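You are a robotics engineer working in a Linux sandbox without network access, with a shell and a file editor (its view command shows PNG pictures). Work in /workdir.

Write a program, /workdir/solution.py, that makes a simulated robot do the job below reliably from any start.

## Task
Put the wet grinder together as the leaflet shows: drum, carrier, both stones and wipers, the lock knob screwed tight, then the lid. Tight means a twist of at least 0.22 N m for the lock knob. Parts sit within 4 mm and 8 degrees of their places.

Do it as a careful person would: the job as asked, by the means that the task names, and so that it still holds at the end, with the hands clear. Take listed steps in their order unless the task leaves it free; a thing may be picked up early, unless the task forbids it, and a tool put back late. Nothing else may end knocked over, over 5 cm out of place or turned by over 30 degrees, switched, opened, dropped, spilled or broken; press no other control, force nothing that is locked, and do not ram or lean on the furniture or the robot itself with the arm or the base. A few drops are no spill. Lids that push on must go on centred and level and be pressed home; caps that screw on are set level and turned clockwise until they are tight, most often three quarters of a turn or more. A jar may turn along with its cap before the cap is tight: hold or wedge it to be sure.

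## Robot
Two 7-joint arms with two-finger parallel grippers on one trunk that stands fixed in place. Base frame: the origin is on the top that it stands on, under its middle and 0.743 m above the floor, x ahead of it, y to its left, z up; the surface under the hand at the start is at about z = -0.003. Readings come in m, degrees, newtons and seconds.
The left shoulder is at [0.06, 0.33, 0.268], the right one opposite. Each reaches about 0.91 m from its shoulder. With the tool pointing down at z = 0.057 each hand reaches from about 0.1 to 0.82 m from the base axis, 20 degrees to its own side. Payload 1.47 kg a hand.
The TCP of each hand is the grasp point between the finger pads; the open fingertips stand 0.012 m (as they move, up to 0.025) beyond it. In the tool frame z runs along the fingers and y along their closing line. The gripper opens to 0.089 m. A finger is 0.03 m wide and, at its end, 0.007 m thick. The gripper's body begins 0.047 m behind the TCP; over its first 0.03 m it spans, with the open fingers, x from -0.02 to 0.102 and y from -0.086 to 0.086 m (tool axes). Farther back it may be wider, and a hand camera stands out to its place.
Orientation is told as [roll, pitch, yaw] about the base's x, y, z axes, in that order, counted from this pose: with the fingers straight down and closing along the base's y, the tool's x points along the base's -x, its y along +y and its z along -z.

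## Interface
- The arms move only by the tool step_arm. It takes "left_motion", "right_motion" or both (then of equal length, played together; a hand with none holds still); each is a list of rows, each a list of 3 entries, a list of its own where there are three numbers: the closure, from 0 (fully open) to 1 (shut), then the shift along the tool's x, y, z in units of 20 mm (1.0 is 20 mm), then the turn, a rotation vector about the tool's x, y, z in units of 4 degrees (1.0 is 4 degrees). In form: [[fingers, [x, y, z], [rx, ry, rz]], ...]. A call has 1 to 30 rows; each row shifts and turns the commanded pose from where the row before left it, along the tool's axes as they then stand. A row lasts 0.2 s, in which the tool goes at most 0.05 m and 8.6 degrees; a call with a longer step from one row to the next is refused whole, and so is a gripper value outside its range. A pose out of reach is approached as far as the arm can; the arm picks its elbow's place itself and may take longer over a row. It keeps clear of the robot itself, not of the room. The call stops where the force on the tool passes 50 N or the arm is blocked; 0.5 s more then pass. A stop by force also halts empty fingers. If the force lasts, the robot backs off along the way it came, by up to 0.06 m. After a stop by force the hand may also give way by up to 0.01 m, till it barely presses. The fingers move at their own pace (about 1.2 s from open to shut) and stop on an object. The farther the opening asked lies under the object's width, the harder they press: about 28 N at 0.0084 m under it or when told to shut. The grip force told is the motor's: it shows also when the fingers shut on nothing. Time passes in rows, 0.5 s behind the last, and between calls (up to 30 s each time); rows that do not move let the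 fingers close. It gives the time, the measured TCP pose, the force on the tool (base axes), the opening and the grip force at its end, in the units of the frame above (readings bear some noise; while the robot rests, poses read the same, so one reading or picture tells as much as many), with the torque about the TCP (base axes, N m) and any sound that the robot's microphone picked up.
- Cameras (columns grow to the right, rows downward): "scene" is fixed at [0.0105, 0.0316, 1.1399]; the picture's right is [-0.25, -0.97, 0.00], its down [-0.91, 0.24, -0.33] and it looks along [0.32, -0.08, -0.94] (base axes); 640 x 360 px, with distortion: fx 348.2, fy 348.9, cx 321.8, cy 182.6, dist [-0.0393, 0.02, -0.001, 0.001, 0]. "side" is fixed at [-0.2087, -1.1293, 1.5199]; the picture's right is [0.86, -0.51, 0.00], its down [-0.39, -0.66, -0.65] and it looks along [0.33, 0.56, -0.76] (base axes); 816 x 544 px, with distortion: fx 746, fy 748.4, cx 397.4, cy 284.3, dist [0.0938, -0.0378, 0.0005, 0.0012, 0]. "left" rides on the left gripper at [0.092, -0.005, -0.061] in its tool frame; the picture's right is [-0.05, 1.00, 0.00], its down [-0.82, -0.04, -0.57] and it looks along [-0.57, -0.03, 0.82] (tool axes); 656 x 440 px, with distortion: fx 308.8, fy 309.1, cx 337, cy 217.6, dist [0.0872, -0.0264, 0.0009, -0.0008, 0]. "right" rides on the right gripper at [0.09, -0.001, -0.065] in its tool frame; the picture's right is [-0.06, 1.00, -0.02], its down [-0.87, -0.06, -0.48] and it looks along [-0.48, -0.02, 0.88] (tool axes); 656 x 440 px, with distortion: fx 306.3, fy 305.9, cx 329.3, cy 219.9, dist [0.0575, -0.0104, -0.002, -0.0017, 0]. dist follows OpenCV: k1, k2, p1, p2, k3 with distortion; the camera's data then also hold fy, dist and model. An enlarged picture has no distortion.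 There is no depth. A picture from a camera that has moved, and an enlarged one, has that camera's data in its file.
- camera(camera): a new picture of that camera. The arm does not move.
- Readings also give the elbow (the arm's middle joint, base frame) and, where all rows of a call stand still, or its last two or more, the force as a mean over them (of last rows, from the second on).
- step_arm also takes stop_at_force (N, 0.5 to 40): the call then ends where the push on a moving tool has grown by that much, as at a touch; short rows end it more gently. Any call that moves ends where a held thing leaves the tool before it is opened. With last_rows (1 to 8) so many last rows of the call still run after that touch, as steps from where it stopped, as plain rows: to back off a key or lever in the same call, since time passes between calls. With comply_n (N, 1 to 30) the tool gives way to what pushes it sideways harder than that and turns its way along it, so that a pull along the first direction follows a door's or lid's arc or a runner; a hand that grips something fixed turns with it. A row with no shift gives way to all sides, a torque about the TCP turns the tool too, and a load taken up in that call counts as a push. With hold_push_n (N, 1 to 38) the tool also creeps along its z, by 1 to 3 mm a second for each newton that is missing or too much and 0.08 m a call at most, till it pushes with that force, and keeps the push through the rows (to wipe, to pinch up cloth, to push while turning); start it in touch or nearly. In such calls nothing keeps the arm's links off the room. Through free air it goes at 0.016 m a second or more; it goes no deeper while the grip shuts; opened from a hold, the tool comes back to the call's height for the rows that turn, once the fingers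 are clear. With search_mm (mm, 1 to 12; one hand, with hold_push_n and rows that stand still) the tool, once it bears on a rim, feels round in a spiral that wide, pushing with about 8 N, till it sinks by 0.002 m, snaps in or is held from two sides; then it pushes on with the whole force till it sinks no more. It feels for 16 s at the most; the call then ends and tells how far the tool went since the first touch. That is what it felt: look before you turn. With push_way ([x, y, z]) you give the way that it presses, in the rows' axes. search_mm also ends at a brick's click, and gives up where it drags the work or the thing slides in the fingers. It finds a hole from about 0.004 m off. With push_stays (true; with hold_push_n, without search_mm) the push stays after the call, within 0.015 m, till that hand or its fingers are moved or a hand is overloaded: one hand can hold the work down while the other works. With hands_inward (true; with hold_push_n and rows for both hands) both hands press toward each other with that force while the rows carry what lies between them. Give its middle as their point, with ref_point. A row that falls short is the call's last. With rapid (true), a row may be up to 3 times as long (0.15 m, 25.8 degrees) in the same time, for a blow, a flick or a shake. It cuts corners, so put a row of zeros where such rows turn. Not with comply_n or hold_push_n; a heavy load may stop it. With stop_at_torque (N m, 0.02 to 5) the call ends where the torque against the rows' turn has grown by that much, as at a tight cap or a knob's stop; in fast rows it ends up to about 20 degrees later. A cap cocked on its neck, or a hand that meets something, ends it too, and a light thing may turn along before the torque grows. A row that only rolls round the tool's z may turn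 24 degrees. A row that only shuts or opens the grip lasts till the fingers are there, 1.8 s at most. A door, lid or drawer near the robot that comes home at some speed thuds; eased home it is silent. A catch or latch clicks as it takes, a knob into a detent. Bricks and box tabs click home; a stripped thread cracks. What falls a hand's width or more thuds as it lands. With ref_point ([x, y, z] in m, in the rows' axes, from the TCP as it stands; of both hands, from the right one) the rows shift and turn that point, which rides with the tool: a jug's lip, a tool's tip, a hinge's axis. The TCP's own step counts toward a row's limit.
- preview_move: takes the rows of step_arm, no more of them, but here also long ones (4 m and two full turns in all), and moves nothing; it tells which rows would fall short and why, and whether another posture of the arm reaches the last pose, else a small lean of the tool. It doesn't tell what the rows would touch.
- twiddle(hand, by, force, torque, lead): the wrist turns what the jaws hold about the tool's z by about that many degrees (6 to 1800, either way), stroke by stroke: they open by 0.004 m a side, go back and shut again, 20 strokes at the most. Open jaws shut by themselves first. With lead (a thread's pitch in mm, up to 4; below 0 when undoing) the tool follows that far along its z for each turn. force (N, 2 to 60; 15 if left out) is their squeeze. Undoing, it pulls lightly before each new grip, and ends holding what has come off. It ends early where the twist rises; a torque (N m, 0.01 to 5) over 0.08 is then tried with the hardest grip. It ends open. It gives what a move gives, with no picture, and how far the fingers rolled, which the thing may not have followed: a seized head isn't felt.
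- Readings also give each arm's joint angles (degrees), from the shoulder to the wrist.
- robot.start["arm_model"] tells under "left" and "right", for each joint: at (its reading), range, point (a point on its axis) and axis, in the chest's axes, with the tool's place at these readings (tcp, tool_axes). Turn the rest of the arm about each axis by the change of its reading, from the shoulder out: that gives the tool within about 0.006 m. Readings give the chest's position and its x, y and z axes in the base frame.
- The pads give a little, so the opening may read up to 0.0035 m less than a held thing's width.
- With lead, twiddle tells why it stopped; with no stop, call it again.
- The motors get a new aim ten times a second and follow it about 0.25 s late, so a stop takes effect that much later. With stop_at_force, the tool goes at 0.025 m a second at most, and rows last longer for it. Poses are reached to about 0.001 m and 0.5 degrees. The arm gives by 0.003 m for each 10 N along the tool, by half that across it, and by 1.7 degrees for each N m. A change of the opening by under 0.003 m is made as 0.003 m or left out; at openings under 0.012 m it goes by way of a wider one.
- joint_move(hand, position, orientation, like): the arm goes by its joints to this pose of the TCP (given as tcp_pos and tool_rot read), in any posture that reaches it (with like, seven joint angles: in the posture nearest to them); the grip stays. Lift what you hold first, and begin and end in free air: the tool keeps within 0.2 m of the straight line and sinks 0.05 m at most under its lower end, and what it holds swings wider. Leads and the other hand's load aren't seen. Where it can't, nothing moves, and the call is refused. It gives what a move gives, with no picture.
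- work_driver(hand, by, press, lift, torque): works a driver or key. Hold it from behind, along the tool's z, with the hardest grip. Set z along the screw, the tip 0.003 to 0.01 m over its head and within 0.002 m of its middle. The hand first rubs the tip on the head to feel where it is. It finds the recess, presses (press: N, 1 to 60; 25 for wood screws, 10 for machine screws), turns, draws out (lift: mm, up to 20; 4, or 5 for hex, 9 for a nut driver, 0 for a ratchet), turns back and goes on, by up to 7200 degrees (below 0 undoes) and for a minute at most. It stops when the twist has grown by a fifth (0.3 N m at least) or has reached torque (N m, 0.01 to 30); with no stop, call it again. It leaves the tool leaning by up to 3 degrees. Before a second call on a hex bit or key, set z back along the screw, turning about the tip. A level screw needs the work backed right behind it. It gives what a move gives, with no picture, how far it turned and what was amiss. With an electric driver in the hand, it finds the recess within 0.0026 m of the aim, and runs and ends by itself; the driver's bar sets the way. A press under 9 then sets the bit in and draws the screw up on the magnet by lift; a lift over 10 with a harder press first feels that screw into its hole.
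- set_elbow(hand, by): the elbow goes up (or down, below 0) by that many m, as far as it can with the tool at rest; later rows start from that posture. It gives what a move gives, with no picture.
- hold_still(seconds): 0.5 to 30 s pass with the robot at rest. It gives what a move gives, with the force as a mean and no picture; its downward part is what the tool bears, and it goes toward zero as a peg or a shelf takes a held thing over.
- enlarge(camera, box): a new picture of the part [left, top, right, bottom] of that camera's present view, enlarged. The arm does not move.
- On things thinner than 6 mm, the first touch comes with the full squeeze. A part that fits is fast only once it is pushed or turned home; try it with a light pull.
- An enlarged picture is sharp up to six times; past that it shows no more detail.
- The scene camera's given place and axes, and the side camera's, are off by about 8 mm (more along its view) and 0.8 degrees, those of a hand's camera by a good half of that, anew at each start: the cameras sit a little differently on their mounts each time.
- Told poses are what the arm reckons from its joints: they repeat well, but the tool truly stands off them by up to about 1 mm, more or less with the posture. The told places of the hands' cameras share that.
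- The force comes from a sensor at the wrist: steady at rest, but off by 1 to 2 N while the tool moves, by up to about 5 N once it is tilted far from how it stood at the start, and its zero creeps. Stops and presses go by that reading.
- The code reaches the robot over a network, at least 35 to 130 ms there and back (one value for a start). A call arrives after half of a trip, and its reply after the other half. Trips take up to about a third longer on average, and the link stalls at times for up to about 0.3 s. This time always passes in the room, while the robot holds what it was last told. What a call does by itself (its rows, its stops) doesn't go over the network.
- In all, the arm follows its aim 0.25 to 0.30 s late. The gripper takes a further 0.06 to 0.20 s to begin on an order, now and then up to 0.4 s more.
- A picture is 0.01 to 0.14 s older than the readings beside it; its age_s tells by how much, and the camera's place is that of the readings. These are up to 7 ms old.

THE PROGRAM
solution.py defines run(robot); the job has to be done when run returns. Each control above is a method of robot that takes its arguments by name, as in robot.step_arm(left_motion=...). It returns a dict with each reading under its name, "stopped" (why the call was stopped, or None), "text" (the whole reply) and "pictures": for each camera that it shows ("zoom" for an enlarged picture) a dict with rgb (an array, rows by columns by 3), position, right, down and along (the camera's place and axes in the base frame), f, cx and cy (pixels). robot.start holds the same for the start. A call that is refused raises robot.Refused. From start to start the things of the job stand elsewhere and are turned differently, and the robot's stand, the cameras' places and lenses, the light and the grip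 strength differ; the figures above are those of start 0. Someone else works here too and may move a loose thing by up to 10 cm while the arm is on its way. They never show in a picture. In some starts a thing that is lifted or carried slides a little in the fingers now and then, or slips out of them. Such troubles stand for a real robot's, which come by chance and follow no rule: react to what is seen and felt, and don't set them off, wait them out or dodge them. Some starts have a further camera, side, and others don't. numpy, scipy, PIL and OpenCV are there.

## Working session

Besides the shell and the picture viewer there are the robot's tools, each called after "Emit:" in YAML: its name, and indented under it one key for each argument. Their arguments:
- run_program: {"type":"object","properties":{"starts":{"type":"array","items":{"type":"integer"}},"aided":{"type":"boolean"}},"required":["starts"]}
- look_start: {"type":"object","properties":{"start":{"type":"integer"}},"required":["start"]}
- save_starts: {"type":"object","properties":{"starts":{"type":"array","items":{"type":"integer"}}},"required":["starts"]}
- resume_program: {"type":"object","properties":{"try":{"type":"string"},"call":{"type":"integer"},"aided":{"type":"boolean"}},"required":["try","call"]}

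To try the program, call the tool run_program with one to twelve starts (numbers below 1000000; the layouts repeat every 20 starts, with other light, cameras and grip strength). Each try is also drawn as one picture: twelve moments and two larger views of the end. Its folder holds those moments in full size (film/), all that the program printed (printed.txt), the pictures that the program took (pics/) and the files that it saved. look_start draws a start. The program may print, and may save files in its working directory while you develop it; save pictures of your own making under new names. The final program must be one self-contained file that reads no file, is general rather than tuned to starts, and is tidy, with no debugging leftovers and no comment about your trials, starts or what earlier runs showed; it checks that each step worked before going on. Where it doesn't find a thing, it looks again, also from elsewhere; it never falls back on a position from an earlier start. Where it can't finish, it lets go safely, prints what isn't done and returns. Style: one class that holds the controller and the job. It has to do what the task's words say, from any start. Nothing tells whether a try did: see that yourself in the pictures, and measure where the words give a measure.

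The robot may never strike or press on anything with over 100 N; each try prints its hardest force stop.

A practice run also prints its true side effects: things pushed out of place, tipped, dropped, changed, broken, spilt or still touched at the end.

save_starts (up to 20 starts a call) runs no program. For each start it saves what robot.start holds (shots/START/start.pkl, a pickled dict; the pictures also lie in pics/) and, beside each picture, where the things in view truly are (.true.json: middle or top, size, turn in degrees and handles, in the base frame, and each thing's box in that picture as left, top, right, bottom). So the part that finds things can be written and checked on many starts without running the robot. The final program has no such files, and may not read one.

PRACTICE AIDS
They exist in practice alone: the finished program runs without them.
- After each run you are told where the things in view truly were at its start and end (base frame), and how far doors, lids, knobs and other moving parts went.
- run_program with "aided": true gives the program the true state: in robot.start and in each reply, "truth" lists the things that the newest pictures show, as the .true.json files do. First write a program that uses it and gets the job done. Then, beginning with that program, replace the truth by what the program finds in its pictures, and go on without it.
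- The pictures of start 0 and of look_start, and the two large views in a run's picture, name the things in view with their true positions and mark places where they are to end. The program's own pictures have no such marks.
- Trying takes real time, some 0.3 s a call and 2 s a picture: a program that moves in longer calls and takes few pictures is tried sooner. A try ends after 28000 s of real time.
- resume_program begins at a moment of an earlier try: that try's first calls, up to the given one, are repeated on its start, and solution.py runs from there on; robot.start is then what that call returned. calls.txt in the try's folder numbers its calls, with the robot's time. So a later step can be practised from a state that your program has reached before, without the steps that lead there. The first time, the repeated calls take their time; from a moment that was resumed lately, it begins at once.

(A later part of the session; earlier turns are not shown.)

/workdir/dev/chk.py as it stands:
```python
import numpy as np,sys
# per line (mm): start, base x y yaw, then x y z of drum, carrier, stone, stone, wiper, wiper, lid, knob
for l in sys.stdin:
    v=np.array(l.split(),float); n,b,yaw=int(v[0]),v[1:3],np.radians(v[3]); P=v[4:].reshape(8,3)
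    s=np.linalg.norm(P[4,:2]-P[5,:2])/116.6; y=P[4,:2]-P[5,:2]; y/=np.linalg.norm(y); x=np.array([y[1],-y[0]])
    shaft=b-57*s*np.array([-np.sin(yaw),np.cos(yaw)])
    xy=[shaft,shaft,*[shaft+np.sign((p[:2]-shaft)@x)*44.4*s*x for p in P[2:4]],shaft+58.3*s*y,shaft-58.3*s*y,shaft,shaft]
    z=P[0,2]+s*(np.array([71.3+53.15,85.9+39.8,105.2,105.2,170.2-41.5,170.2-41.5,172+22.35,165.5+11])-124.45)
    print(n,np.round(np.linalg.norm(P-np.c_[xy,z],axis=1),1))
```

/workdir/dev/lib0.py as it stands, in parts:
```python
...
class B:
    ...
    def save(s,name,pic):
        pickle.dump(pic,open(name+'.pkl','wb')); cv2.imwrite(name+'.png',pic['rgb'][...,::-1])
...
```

Emit:
run_program:
  starts: [1000,1001,1002,1003,1004,1005,1006,1007,1008,1009]

```text
start 1000: the program ran to its end; ended at 967 s after 380 calls; force stops 0; side effects: none; picture: runs/089_start1000/film.png
truly, at the start (base frame, m): wet grinder base middle [0.37, -0.07, 0.086], turned -80.0 degrees; grinder drum middle [0.46, 0.227, 0.05], turned -60.0 degrees; roller carrier middle [0.287, -0.352, 0.037], turned -77.0 degrees; roller stone middle [0.297, 0.224, 0.031], turned -173.0 degrees; roller stone middle [0.305, 0.142, 0.031], turned -168.0 degrees; batter wiper middle [0.283, 0.325, 0.05], turned 93.0 degrees; batter wiper middle [0.275, 0.287, 0.05], turned 102.0 degrees; grinder lid middle [0.531, -0.314, 0.02], turned -95.0 degrees; lock knob middle [0.345, -0.455, 0.008], turned -54.0 degrees; roller holder middle [0.286, 0.233, 0.015], turned -78.0 degrees
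truly, at the end (base frame, m): wet grinder base middle [0.37, -0.07, 0.086], turned -80.0 degrees; grinder drum middle [0.314, -0.081, 0.122], turned -84.0 degrees; roller carrier middle [0.314, -0.08, 0.123], turned -80.0 degrees; roller stone middle [0.322, -0.124, 0.103], turned 101.0 degrees; roller stone middle [0.307, -0.038, 0.103], turned 101.0 degrees; batter wiper middle [0.371, -0.07, 0.125], turned 101.0 degrees; batter wiper middle [0.257, -0.09, 0.125], turned 99.0 degrees; grinder lid middle [0.315, -0.081, 0.192], turned 64.0 degrees; lock knob middle [0.314, -0.08, 0.174], turned 120.0 degrees
Trying again: the fingers missed the lid
The grinder is assembled.

start 1001: the program ran to its end; ended at 1188 s after 461 calls; force stops 0; side effects: none; picture: runs/089_start1001/film.png
truly, at the start (base frame, m): wet grinder base middle [0.439, 0.082, 0.088], turned -91.0 degrees; grinder drum middle [0.487, 0.317, 0.048], turned -107.0 degrees; roller carrier middle [0.279, -0.202, 0.034], turned -85.0 degrees; roller stone middle [0.209, 0.309, 0.027], turned 178.0 degrees; roller stone middle [0.207, 0.219, 0.027], turned 178.0 degrees; batter wiper middle [0.213, 0.434, 0.048], turned -92.0 degrees; batter wiper middle [0.212, 0.381, 0.048], turned 88.0 degrees; grinder lid middle [0.484, -0.262, 0.015], turned -104.0 degrees; lock knob middle [0.261, -0.321, 0.002], turned -104.0 degrees; roller holder middle [0.21, 0.321, 0.01], turned -92.0 degrees
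truly, at the end (base frame, m): wet grinder base middle [0.439, 0.082, 0.088], turned -91.0 degrees; grinder drum middle [0.378, 0.082, 0.127], turned -139.0 degrees; roller carrier middle [0.378, 0.083, 0.128], turned -91.0 degrees; roller stone middle [0.379, 0.132, 0.107], turned 89.0 degrees; roller stone middle [0.377, 0.034, 0.106], turned -91.0 degrees; batter wiper middle [0.442, 0.082, 0.131], turned -91.0 degrees; batter wiper middle [0.314, 0.085, 0.131], turned 88.0 degrees; grinder lid middle [0.378, 0.083, 0.204], turned -137.0 degrees; lock knob middle [0.377, 0.083, 0.184], turned 173.0 degrees; roller holder middle [0.21, 0.321, 0.01], turned -92.0 degrees
Trying again: stopped in row 18 (left hand): the held thing left the tool; the commanded pose is now the measured one
The grinder is assembled.

start 1002: the program ran to its end; ended at 835 s after 332 calls; force stops 0; side effects: none; picture: runs/089_start1002/film.png
truly, at the start (base frame, m): wet grinder base middle [0.356, 0.013, 0.086], turned -74.0 degrees; grinder drum middle [0.468, 0.276, 0.049], turned -53.0 degrees; roller carrier middle [0.26, -0.244, 0.035], turned -76.0 degrees; roller stone middle [0.261, 0.285, 0.029], turned 10.0 degrees; roller stone middle [0.28, 0.202, 0.029], turned -168.0 degrees; batter wiper middle [0.227, 0.418, 0.048], turned 89.0 degrees; batter wiper middle [0.246, 0.354, 0.048], turned -76.0 degrees; grinder lid middle [0.509, -0.357, 0.017], turned -95.0 degrees; lock knob middle [0.252, -0.39, 0.004], turned -86.0 degrees; roller holder middle [0.259, 0.297, 0.012], turned -78.0 degrees; wet grinder leaflet middle [0.76, -0.312, 0.131], turned -84.0 degrees
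truly, at the end (base frame, m): wet grinder base middle [0.356, 0.013, 0.086], turned -74.0 degrees; grinder drum middle [0.299, -0.004, 0.124], turned -38.0 degrees; roller carrier middle [0.298, -0.004, 0.125], turned -73.0 degrees; roller stone middle [0.285, 0.04, 0.105], turned -73.0 degrees; roller stone middle [0.311, -0.05, 0.104], turned 107.0 degrees; batter wiper middle [0.357, 0.013, 0.128], turned 106.0 degrees; batter wiper middle [0.24, -0.021, 0.128], turned -73.0 degrees; grinder lid middle [0.299, -0.003, 0.198], turned -79.0 degrees; lock knob middle [0.299, -0.004, 0.179], turned -60.0 degrees
The grinder is assembled.

start 1003: the program ran to its end; ended at 1466 s after 575 calls; force stops 0; side effects: none; picture: runs/089_start1003/film.png
truly, at the start (base frame, m): wet grinder base middle [0.42, 0.089, 0.091], turned -98.0 degrees; grinder drum middle [0.532, 0.357, 0.052], turned -111.0 degrees; roller carrier middle [0.204, -0.152, 0.038], turned -84.0 degrees; roller stone middle [0.341, 0.409, 0.032], turned 169.0 degrees; roller stone middle [0.324, 0.323, 0.032], turned 169.0 degrees; batter wiper middle [0.349, 0.514, 0.052], turned 88.0 degrees; batter wiper middle [0.355, 0.479, 0.052], turned 79.0 degrees; grinder lid middle [0.444, -0.285, 0.02], turned -103.0 degrees; lock knob middle [0.219, -0.295, 0.007], turned -102.0 degrees; roller holder middle [0.343, 0.421, 0.015], turned -101.0 degrees; wet grinder leaflet middle [0.668, -0.283, 0.132], turned -99.0 degrees
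truly, at the end (base frame, m): wet grinder base middle [0.42, 0.089, 0.091], turned -98.0 degrees; grinder drum middle [0.359, 0.097, 0.13], turned -121.0 degrees; roller carrier middle [0.36, 0.098, 0.131], turned 82.0 degrees; roller stone middle [0.367, 0.145, 0.11], turned 82.0 degrees; roller stone middle [0.354, 0.051, 0.11], turned 82.0 degrees; batter wiper middle [0.422, 0.089, 0.134], turned 82.0 degrees; batter wiper middle [0.297, 0.107, 0.134], turned 82.0 degrees; grinder lid middle [0.359, 0.098, 0.205], turned -22.0 degrees; lock knob middle [0.359, 0.098, 0.186], turned -151.0 degrees; roller holder middle [0.343, 0.42, 0.015], turned -101.0 degrees
Trying again: stopped in row 19 (left hand): the held thing left the tool; the commanded pose is now the measured one
Trying again: the wiper could not be taken where it lay
Trying again: the wiper could not be taken where it lay
Trying again: stopped in row 16 (left hand): the held thing left the tool; the commanded pose is now the measured one
Trying again: the fingers missed the knob
The grinder is assembled.

start 1004: the program ran to its end; ended at 871 s after 341 calls; force stops 0; side effects: none; picture: runs/089_start1004/film.png
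truly, at the start (base frame, m): wet grinder base middle [0.394, 0.071, 0.09], turned -113.0 degrees; grinder drum middle [0.549, 0.268, 0.05], turned -81.0 degrees; roller carrier middle [0.198, -0.15, 0.035], turned -86.0 degrees; roller stone middle [0.379, 0.358, 0.028], turned 145.0 degrees; roller stone middle [0.327, 0.284, 0.028], turned 145.0 degrees; batter wiper middle [0.453, 0.463, 0.049], turned 55.0 degrees; batter wiper middle [0.419, 0.438, 0.049], turned 58.0 degrees; grinder lid middle [0.403, -0.244, 0.016], turned -101.0 degrees; lock knob middle [0.218, -0.292, 0.003], turned -112.0 degrees; roller holder middle [0.386, 0.369, 0.011], turned -125.0 degrees; wet grinder leaflet middle [0.648, -0.344, 0.115], turned -102.0 degrees
truly, at the end (base frame, m): wet grinder base middle [0.394, 0.071, 0.09], turned -113.0 degrees; grinder drum middle [0.335, 0.095, 0.13], turned -105.0 degrees; roller carrier middle [0.335, 0.096, 0.131], turned 67.0 degrees; roller stone middle [0.355, 0.143, 0.109], turned 66.0 degrees; roller stone middle [0.315, 0.051, 0.109], turned 66.0 degrees; batter wiper middle [0.394, 0.07, 0.134], turned 67.0 degrees; batter wiper middle [0.275, 0.122, 0.134], turned 65.0 degrees; grinder lid middle [0.335, 0.096, 0.208], turned -35.0 degrees; lock knob middle [0.335, 0.096, 0.188], turned -23.0 degrees
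The grinder is assembled.

start 1005: the program ran to its end; ended at 895 s after 354 calls; force stops 0; side effects: none; picture: runs/089_start1005/film.png
truly, at the start (base frame, m): wet grinder base middle [0.442, 0.048, 0.088], turned -65.0 degrees; grinder drum middle [0.387, 0.36, 0.05], turned -61.0 degrees; roller carrier middle [0.322, -0.233, 0.037], turned -65.0 degrees; roller stone middle [0.204, 0.249, 0.031], turned -168.0 degrees; roller stone middle [0.229, 0.167, 0.031], turned -172.0 degrees; batter wiper middle [0.18, 0.365, 0.05], turned 102.0 degrees; batter wiper middle [0.185, 0.333, 0.05], turned 89.0 degrees; grinder lid middle [0.522, -0.202, 0.019], turned -86.0 degrees; lock knob middle [0.411, -0.334, 0.007], turned -72.0 degrees; roller holder middle [0.202, 0.26, 0.015], turned -78.0 degrees
truly, at the end (base frame, m): wet grinder base middle [0.442, 0.048, 0.088], turned -65.0 degrees; grinder drum middle [0.388, 0.023, 0.125], turned -39.0 degrees; roller carrier middle [0.388, 0.023, 0.126], turned -65.0 degrees; roller stone middle [0.368, 0.064, 0.106], turned 115.0 degrees; roller stone middle [0.408, -0.021, 0.106], turned 115.0 degrees; batter wiper middle [0.443, 0.049, 0.129], turned -64.0 degrees; batter wiper middle [0.334, -0.003, 0.129], turned -65.0 degrees; grinder lid middle [0.389, 0.023, 0.198], turned 180.0 degrees; lock knob middle [0.388, 0.023, 0.179], turned -132.0 degrees
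The grinder is assembled.

start 1006: the program ran to its end; ended at 891 s after 345 calls; force stops 0; side effects: none; picture: runs/089_start1006/film.png
truly, at the start (base frame, m): wet grinder base middle [0.405, 0.02, 0.084], turned -99.0 degrees; grinder drum middle [0.515, 0.226, 0.048], turned -100.0 degrees; roller carrier middle [0.253, -0.214, 0.035], turned -98.0 degrees; roller stone middle [0.303, 0.275, 0.028], turned 171.0 degrees; roller stone middle [0.29, 0.194, 0.028], turned 171.0 degrees; batter wiper middle [0.321, 0.391, 0.047], turned 81.0 degrees; batter wiper middle [0.313, 0.342, 0.047], turned 81.0 degrees; grinder lid middle [0.359, -0.442, 0.017], turned -99.0 degrees; lock knob middle [0.186, -0.34, 0.005], turned -85.0 degrees; roller holder middle [0.304, 0.287, 0.012], turned -99.0 degrees
truly, at the end (base frame, m): wet grinder base middle [0.405, 0.02, 0.084], turned -99.0 degrees; grinder drum middle [0.347, 0.029, 0.121], turned -108.0 degrees; roller carrier middle [0.347, 0.029, 0.122], turned -98.0 degrees; roller stone middle [0.354, 0.074, 0.102], turned 82.0 degrees; roller stone middle [0.342, -0.015, 0.102], turned 82.0 degrees; batter wiper middle [0.406, 0.021, 0.124], turned 83.0 degrees; batter wiper middle [0.289, 0.037, 0.124], turned 82.0 degrees; grinder lid middle [0.347, 0.03, 0.192], turned -16.0 degrees; lock knob middle [0.347, 0.029, 0.174], turned -15.0 degrees
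The grinder is assembled.

start 1007: the program ran to its end; ended at 1151 s after 370 calls; force stops 0; side effects: none; picture: runs/089_start1007/film.png
truly, at the start (base frame, m): wet grinder base middle [0.424, -0.251, 0.093], turned -92.0 degrees; grinder drum middle [0.425, 0.011, 0.052], turned -101.0 degrees; roller carrier middle [0.39, -0.489, 0.038], turned -61.0 degrees; roller stone middle [0.178, 0.037, 0.031], turned -169.0 degrees; roller stone middle [0.195, -0.053, 0.032], turned -172.0 degrees; batter wiper middle [0.141, 0.14, 0.052], turned 103.0 degrees; batter wiper middle [0.164, 0.11, 0.052], turned -82.0 degrees; grinder lid middle [0.582, -0.545, 0.019], turned -82.0 degrees; lock knob middle [0.386, -0.665, 0.005], turned -73.0 degrees; roller holder middle [0.176, 0.049, 0.013], turned -79.0 degrees
truly, at the end (base frame, m): wet grinder base middle [0.423, -0.251, 0.093], turned -91.0 degrees; grinder drum middle [0.36, -0.249, 0.133], turned -72.0 degrees; roller carrier middle [0.359, -0.249, 0.134], turned -93.0 degrees; roller stone middle [0.356, -0.299, 0.112], turned -93.0 degrees; roller stone middle [0.361, -0.199, 0.112], turned -93.0 degrees; batter wiper middle [0.294, -0.246, 0.137], turned -94.0 degrees; batter wiper middle [0.424, -0.252, 0.137], turned -91.0 degrees; grinder lid middle [0.359, -0.249, 0.211], turned 94.0 degrees; lock knob middle [0.359, -0.25, 0.192], turned -55.0 degrees
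The grinder is assembled.

start 1008: the program ran to its end; ended at 907 s after 349 calls; force stops 0; side effects: none; picture: runs/089_start1008/film.png
truly, at the start (base frame, m): wet grinder base middle [0.497, -0.218, 0.088], turned -72.0 degrees; grinder drum middle [0.492, 0.061, 0.049], turned -74.0 degrees; roller carrier middle [0.374, -0.542, 0.035], turned -74.0 degrees; roller stone middle [0.21, 0.031, 0.028], turned -166.0 degrees; roller stone middle [0.231, -0.055, 0.028], turned -166.0 degrees; batter wiper middle [0.161, 0.162, 0.048], turned 100.0 degrees; batter wiper middle [0.167, 0.112, 0.048], turned 120.0 degrees; grinder lid middle [0.588, -0.538, 0.016], turned -66.0 degrees; lock knob middle [0.461, -0.655, 0.003], turned -55.0 degrees; roller holder middle [0.207, 0.043, 0.011], turned -76.0 degrees
truly, at the end (base frame, m): wet grinder base middle [0.497, -0.218, 0.088], turned -72.0 degrees; grinder drum middle [0.437, -0.237, 0.128], turned -55.0 degrees; roller carrier middle [0.438, -0.238, 0.129], turned -71.0 degrees; roller stone middle [0.422, -0.192, 0.107], turned -71.0 degrees; roller stone middle [0.454, -0.282, 0.107], turned 109.0 degrees; batter wiper middle [0.378, -0.258, 0.132], turned -71.0 degrees; batter wiper middle [0.498, -0.217, 0.132], turned 109.0 degrees; grinder lid middle [0.438, -0.237, 0.205], turned 72.0 degrees; lock knob middle [0.438, -0.237, 0.185], turned -175.0 degrees
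The grinder is assembled.

start 1009: the program ran to its end; ended at 1634 s after 685 calls; force stops 0; side effects: none; picture: runs/089_start1009/film.png
truly, at the start (base frame, m): wet grinder base middle [0.363, 0.052, 0.092], turned -115.0 degrees; grinder drum middle [0.55, 0.273, 0.051], turned -93.0 degrees; roller carrier middle [0.223, -0.173, 0.037], turned -104.0 degrees; roller stone middle [0.317, 0.364, 0.03], turned -174.0 degrees; roller stone middle [0.327, 0.273, 0.03], turned -174.0 degrees; batter wiper middle [0.289, 0.507, 0.051], turned 99.0 degrees; batter wiper middle [0.29, 0.459, 0.051], turned 94.0 degrees; grinder lid middle [0.402, -0.285, 0.017], turned -106.0 degrees; lock knob middle [0.207, -0.327, 0.004], turned -73.0 degrees; roller holder middle [0.316, 0.377, 0.012], turned -84.0 degrees
truly, at the end (base frame, m): wet grinder base middle [0.363, 0.052, 0.092], turned -115.0 degrees; grinder drum middle [0.305, 0.078, 0.133], turned -108.0 degrees; roller carrier middle [0.305, 0.079, 0.134], turned 65.0 degrees; roller stone middle [0.327, 0.124, 0.111], turned 65.0 degrees; roller stone middle [0.285, 0.033, 0.111], turned 65.0 degrees; batter wiper middle [0.246, 0.106, 0.136], turned 66.0 degrees; batter wiper middle [0.364, 0.05, 0.136], turned 65.0 degrees; grinder lid middle [0.304, 0.079, 0.211], turned -69.0 degrees; lock knob middle [0.305, 0.079, 0.192], turned -103.0 degrees; roller holder middle [0.315, 0.378, 0.012], turned -84.0 degrees
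Trying again: stopped in row 17 (left hand): the held thing left the tool; the commanded pose is now the measured one
Trying again: the stone slipped out of the fingers
Trying again: the stone slipped out of the fingers
Trying again: the knob slipped out of the fingers
Trying again: stopped in row 8 (right hand): the held thing left the tool; the commanded pose is now the measured one
The grinder is assembled.
```

```bash
cd /workdir/dev
python chk.py <<'E'
1000 370 -70 -80 314 -81 122 314 -80 123 322 -124 103 307 -38 103 371 -70 125 257 -90 125 315 -81 192 314 -80 174
1001 439 82 -91 378 82 127 378 83 128 379 132 107 377 34 106 442 82 131 314 85 131 378 83 204 377 83 184
1002 356 13 -74 299 -4 124 298 -4 125 285 40 105 311 -50 104 357 13 128 240 -21 128 299 -3 198 299 -4 179
1003 420 89 -98 359 97 130 360 98 131 367 145 110 354 51 110 422 89 134 297 107 134 359 98 205 359 98 186
1004 394 71 -113 335 95 130 335 96 131 355 143 109 315 51 109 394 70 134 275 122 134 335 96 208 335 96 188
1005 442 48 -65 388 23 125 388 23 126 368 64 106 408 -21 106 443 49 129 334 -3 129 389 23 198 388 23 179
1006 405 20 -99 347 29 121 347 29 122 354 74 102 342 -15 102 406 21 124 289 37 124 347 30 192 347 29 174
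1007 423 -251 -91 360 -249 133 359 -249 134 356 -299 112 361 -199 112 294 -246 137 424 -252 137 359 -249 211 359 -250 192
1008 497 -218 -72 437 -237 128 438 -238 129 422 -192 107 454 -282 107 378 -258 132 498 -217 132 438 -237 205 438 -237 185
1009 363 52 -115 305 78 133 305 79 134 327 124 111 285 33 111 246 106 136 364 50 136 304 79 211 305 79 192
E
python - <<'E'
from PIL import Image,ImageDraw
import glob
M=Image.new('RGB',(1440,270*4))
for k in range(10):
    f=sorted(glob.glob(f'../runs/089_start{1000+k}/film/*.png'))[-1]
    i=Image.open(f).convert('RGB').point(lambda v:255*(v/255)**.75).resize((480,270)); ImageDraw.Draw(i).text((4,2),str(1000+k),fill=(255,255,0)); M.paste(i,(480*(k%3),270*(k//3)))
M.save('m.png')
E
cd ..; cmp solution.py dev/final_v8.py && cmp solution.py runs/089_start1009/solution.py && echo "file = the one tried"; grep -nE "note\(|show\(|open\(|pickle|truth|imwrite|TODO|start [0-9]" solution.py; grep -nE "^class |^import|^from|print\(" solution.py; awk 'length>120' solution.py | wc -l
```

```text
1000 [1.2 0.4 0.8 1.6 1.3 1.3 1.5 0.5]
1001 [1.9 1.6 1.8 1.8 1.8 1.8 1.6 0.6]
1002 [0.6 1.  1.8 2.1 0.8 0.8 1.1 0.9]
1003 [0.6 1.3 1.5 2.4 1.  1.  0.8 0.6]
1004 [1.  0.7 2.  1.  1.3 1.3 0.6 0.6]
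1005 [0.5 0.6 1.3 2.7 0.4 0.4 0.8 0.5]
1006 [1.  1.  0.7 0.7 1.4 1.4 1.4 1. ]
1007 [1.1 1.  1.3 1.6 1.2 1.2 1.  1. ]
1008 [1.1 0.9 0.7 0.9 0.7 0.7 1.  0.4]
1009 [1.  0.4 0.7 1.6 2.  2.  1.2 0.7]
file = the one tried
6:from contextlib import suppress
7:from functools import cache
8:from itertools import combinations_with_replacement, islice, product
9:from types import SimpleNamespace as Bag
11:import cv2
12:import numpy as np
13:from scipy.spatial import ConvexHull
14:from scipy.spatial.transform import Rotation
527:class Grinder:
1712:                print(f"Trying again: {mishap}")
1732:            print(f"Giving up: {problem}")
1737:                print(f"The {hand} hand is not put away: {problem}")
1738:        print(f"Not fitted: {', '.join(self.to_do())}" if self.to_do() else "The grinder is assembled.")
0
```

View /workdir/dev/m.png

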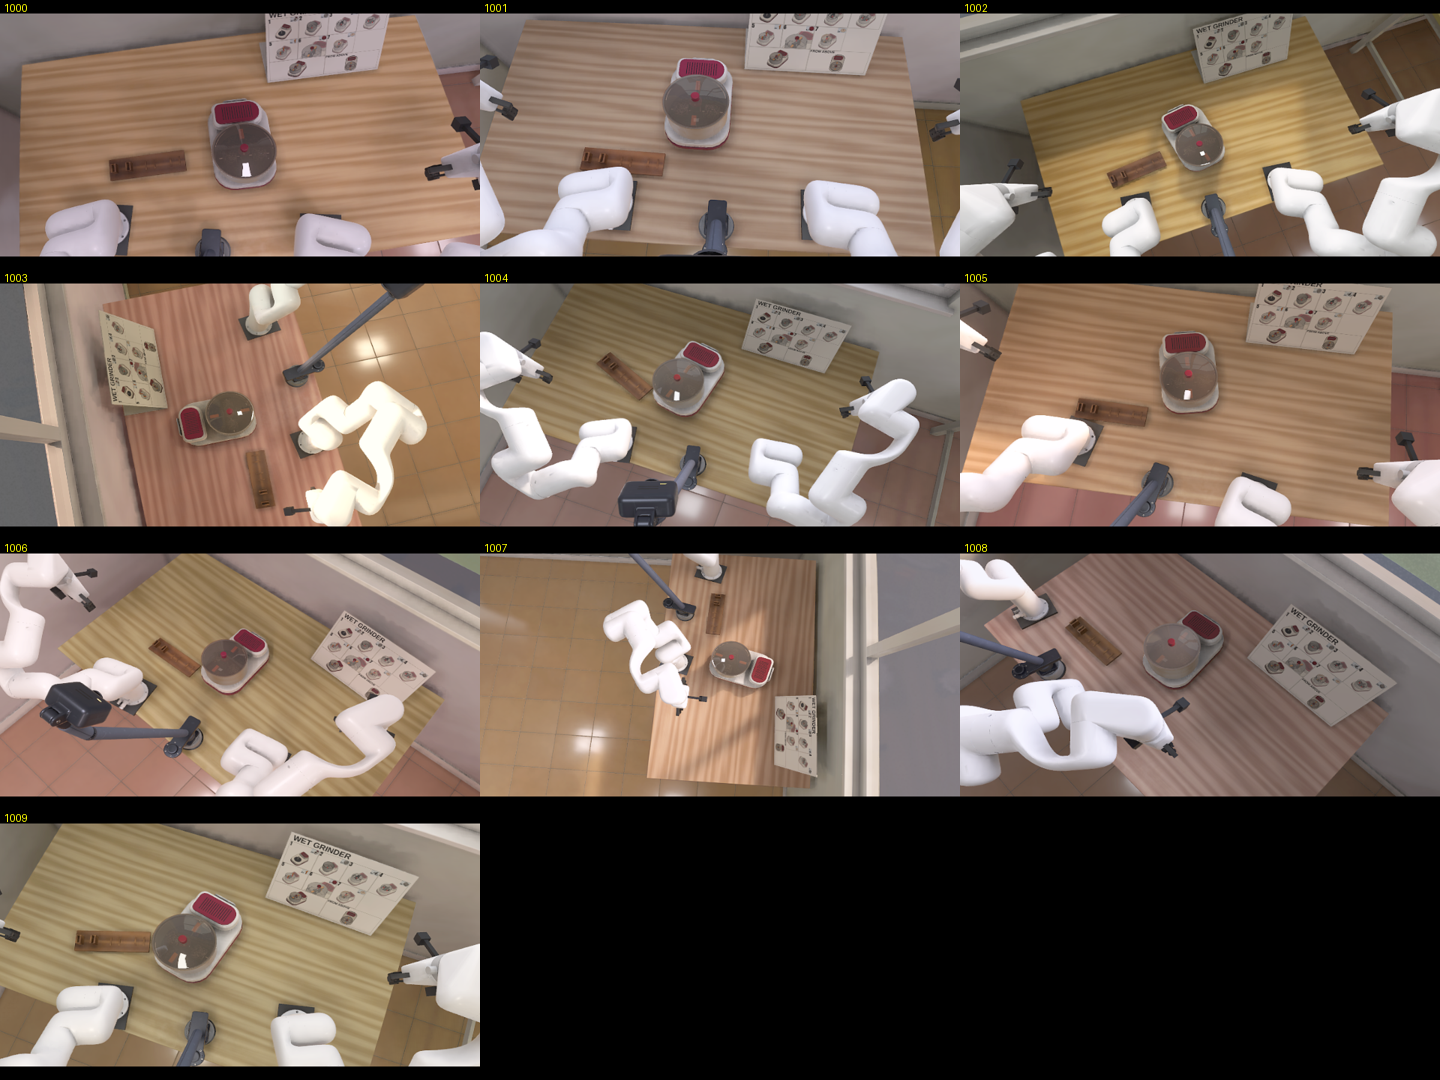

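```bash
cd /workdir; for d in runs/085_* runs/086_* runs/089_*; do cmp -s $d/solution.py solution.py || echo "DIFFERENT $d"; s=$(grep -cE "held thing left|slipped" $d/printed.txt); o=$(grep "Trying again" $d/printed.txt | grep -vE "held thing left|slipped" | sed 's/Trying again: //' | tr '\n' ';'); a=$(grep -c assembled $d/printed.txt); [ "$s$o$a" != "01" ] && echo "${d#*start} ok=$a drops=$s $o"; done; cat runs/08[569]_*/printed.txt | grep -c assembled
```

```text
900 ok=1 drops=2 
901 ok=1 drops=3 the stone cannot be fitted as it is held;
902 ok=1 drops=0 the drum is no longer where it was;
903 ok=1 drops=1 the drum is no longer where it was;the wiper could not be taken where it lay;the wiper could not be taken where it lay;the wiper could not be taken where it lay;
908 ok=1 drops=1 
910 ok=1 drops=1 
911 ok=1 drops=0 the fingers missed the knob;
913 ok=0 drops=1 
915 ok=0 drops=1 
918 ok=1 drops=3 the wiper could not be taken where it lay;
1000 ok=1 drops=0 the fingers missed the lid;
1001 ok=1 drops=1 
1003 ok=1 drops=2 the wiper could not be taken where it lay;the wiper could not be taken where it lay;the fingers missed the knob;
1009 ok=1 drops=5 
28
```

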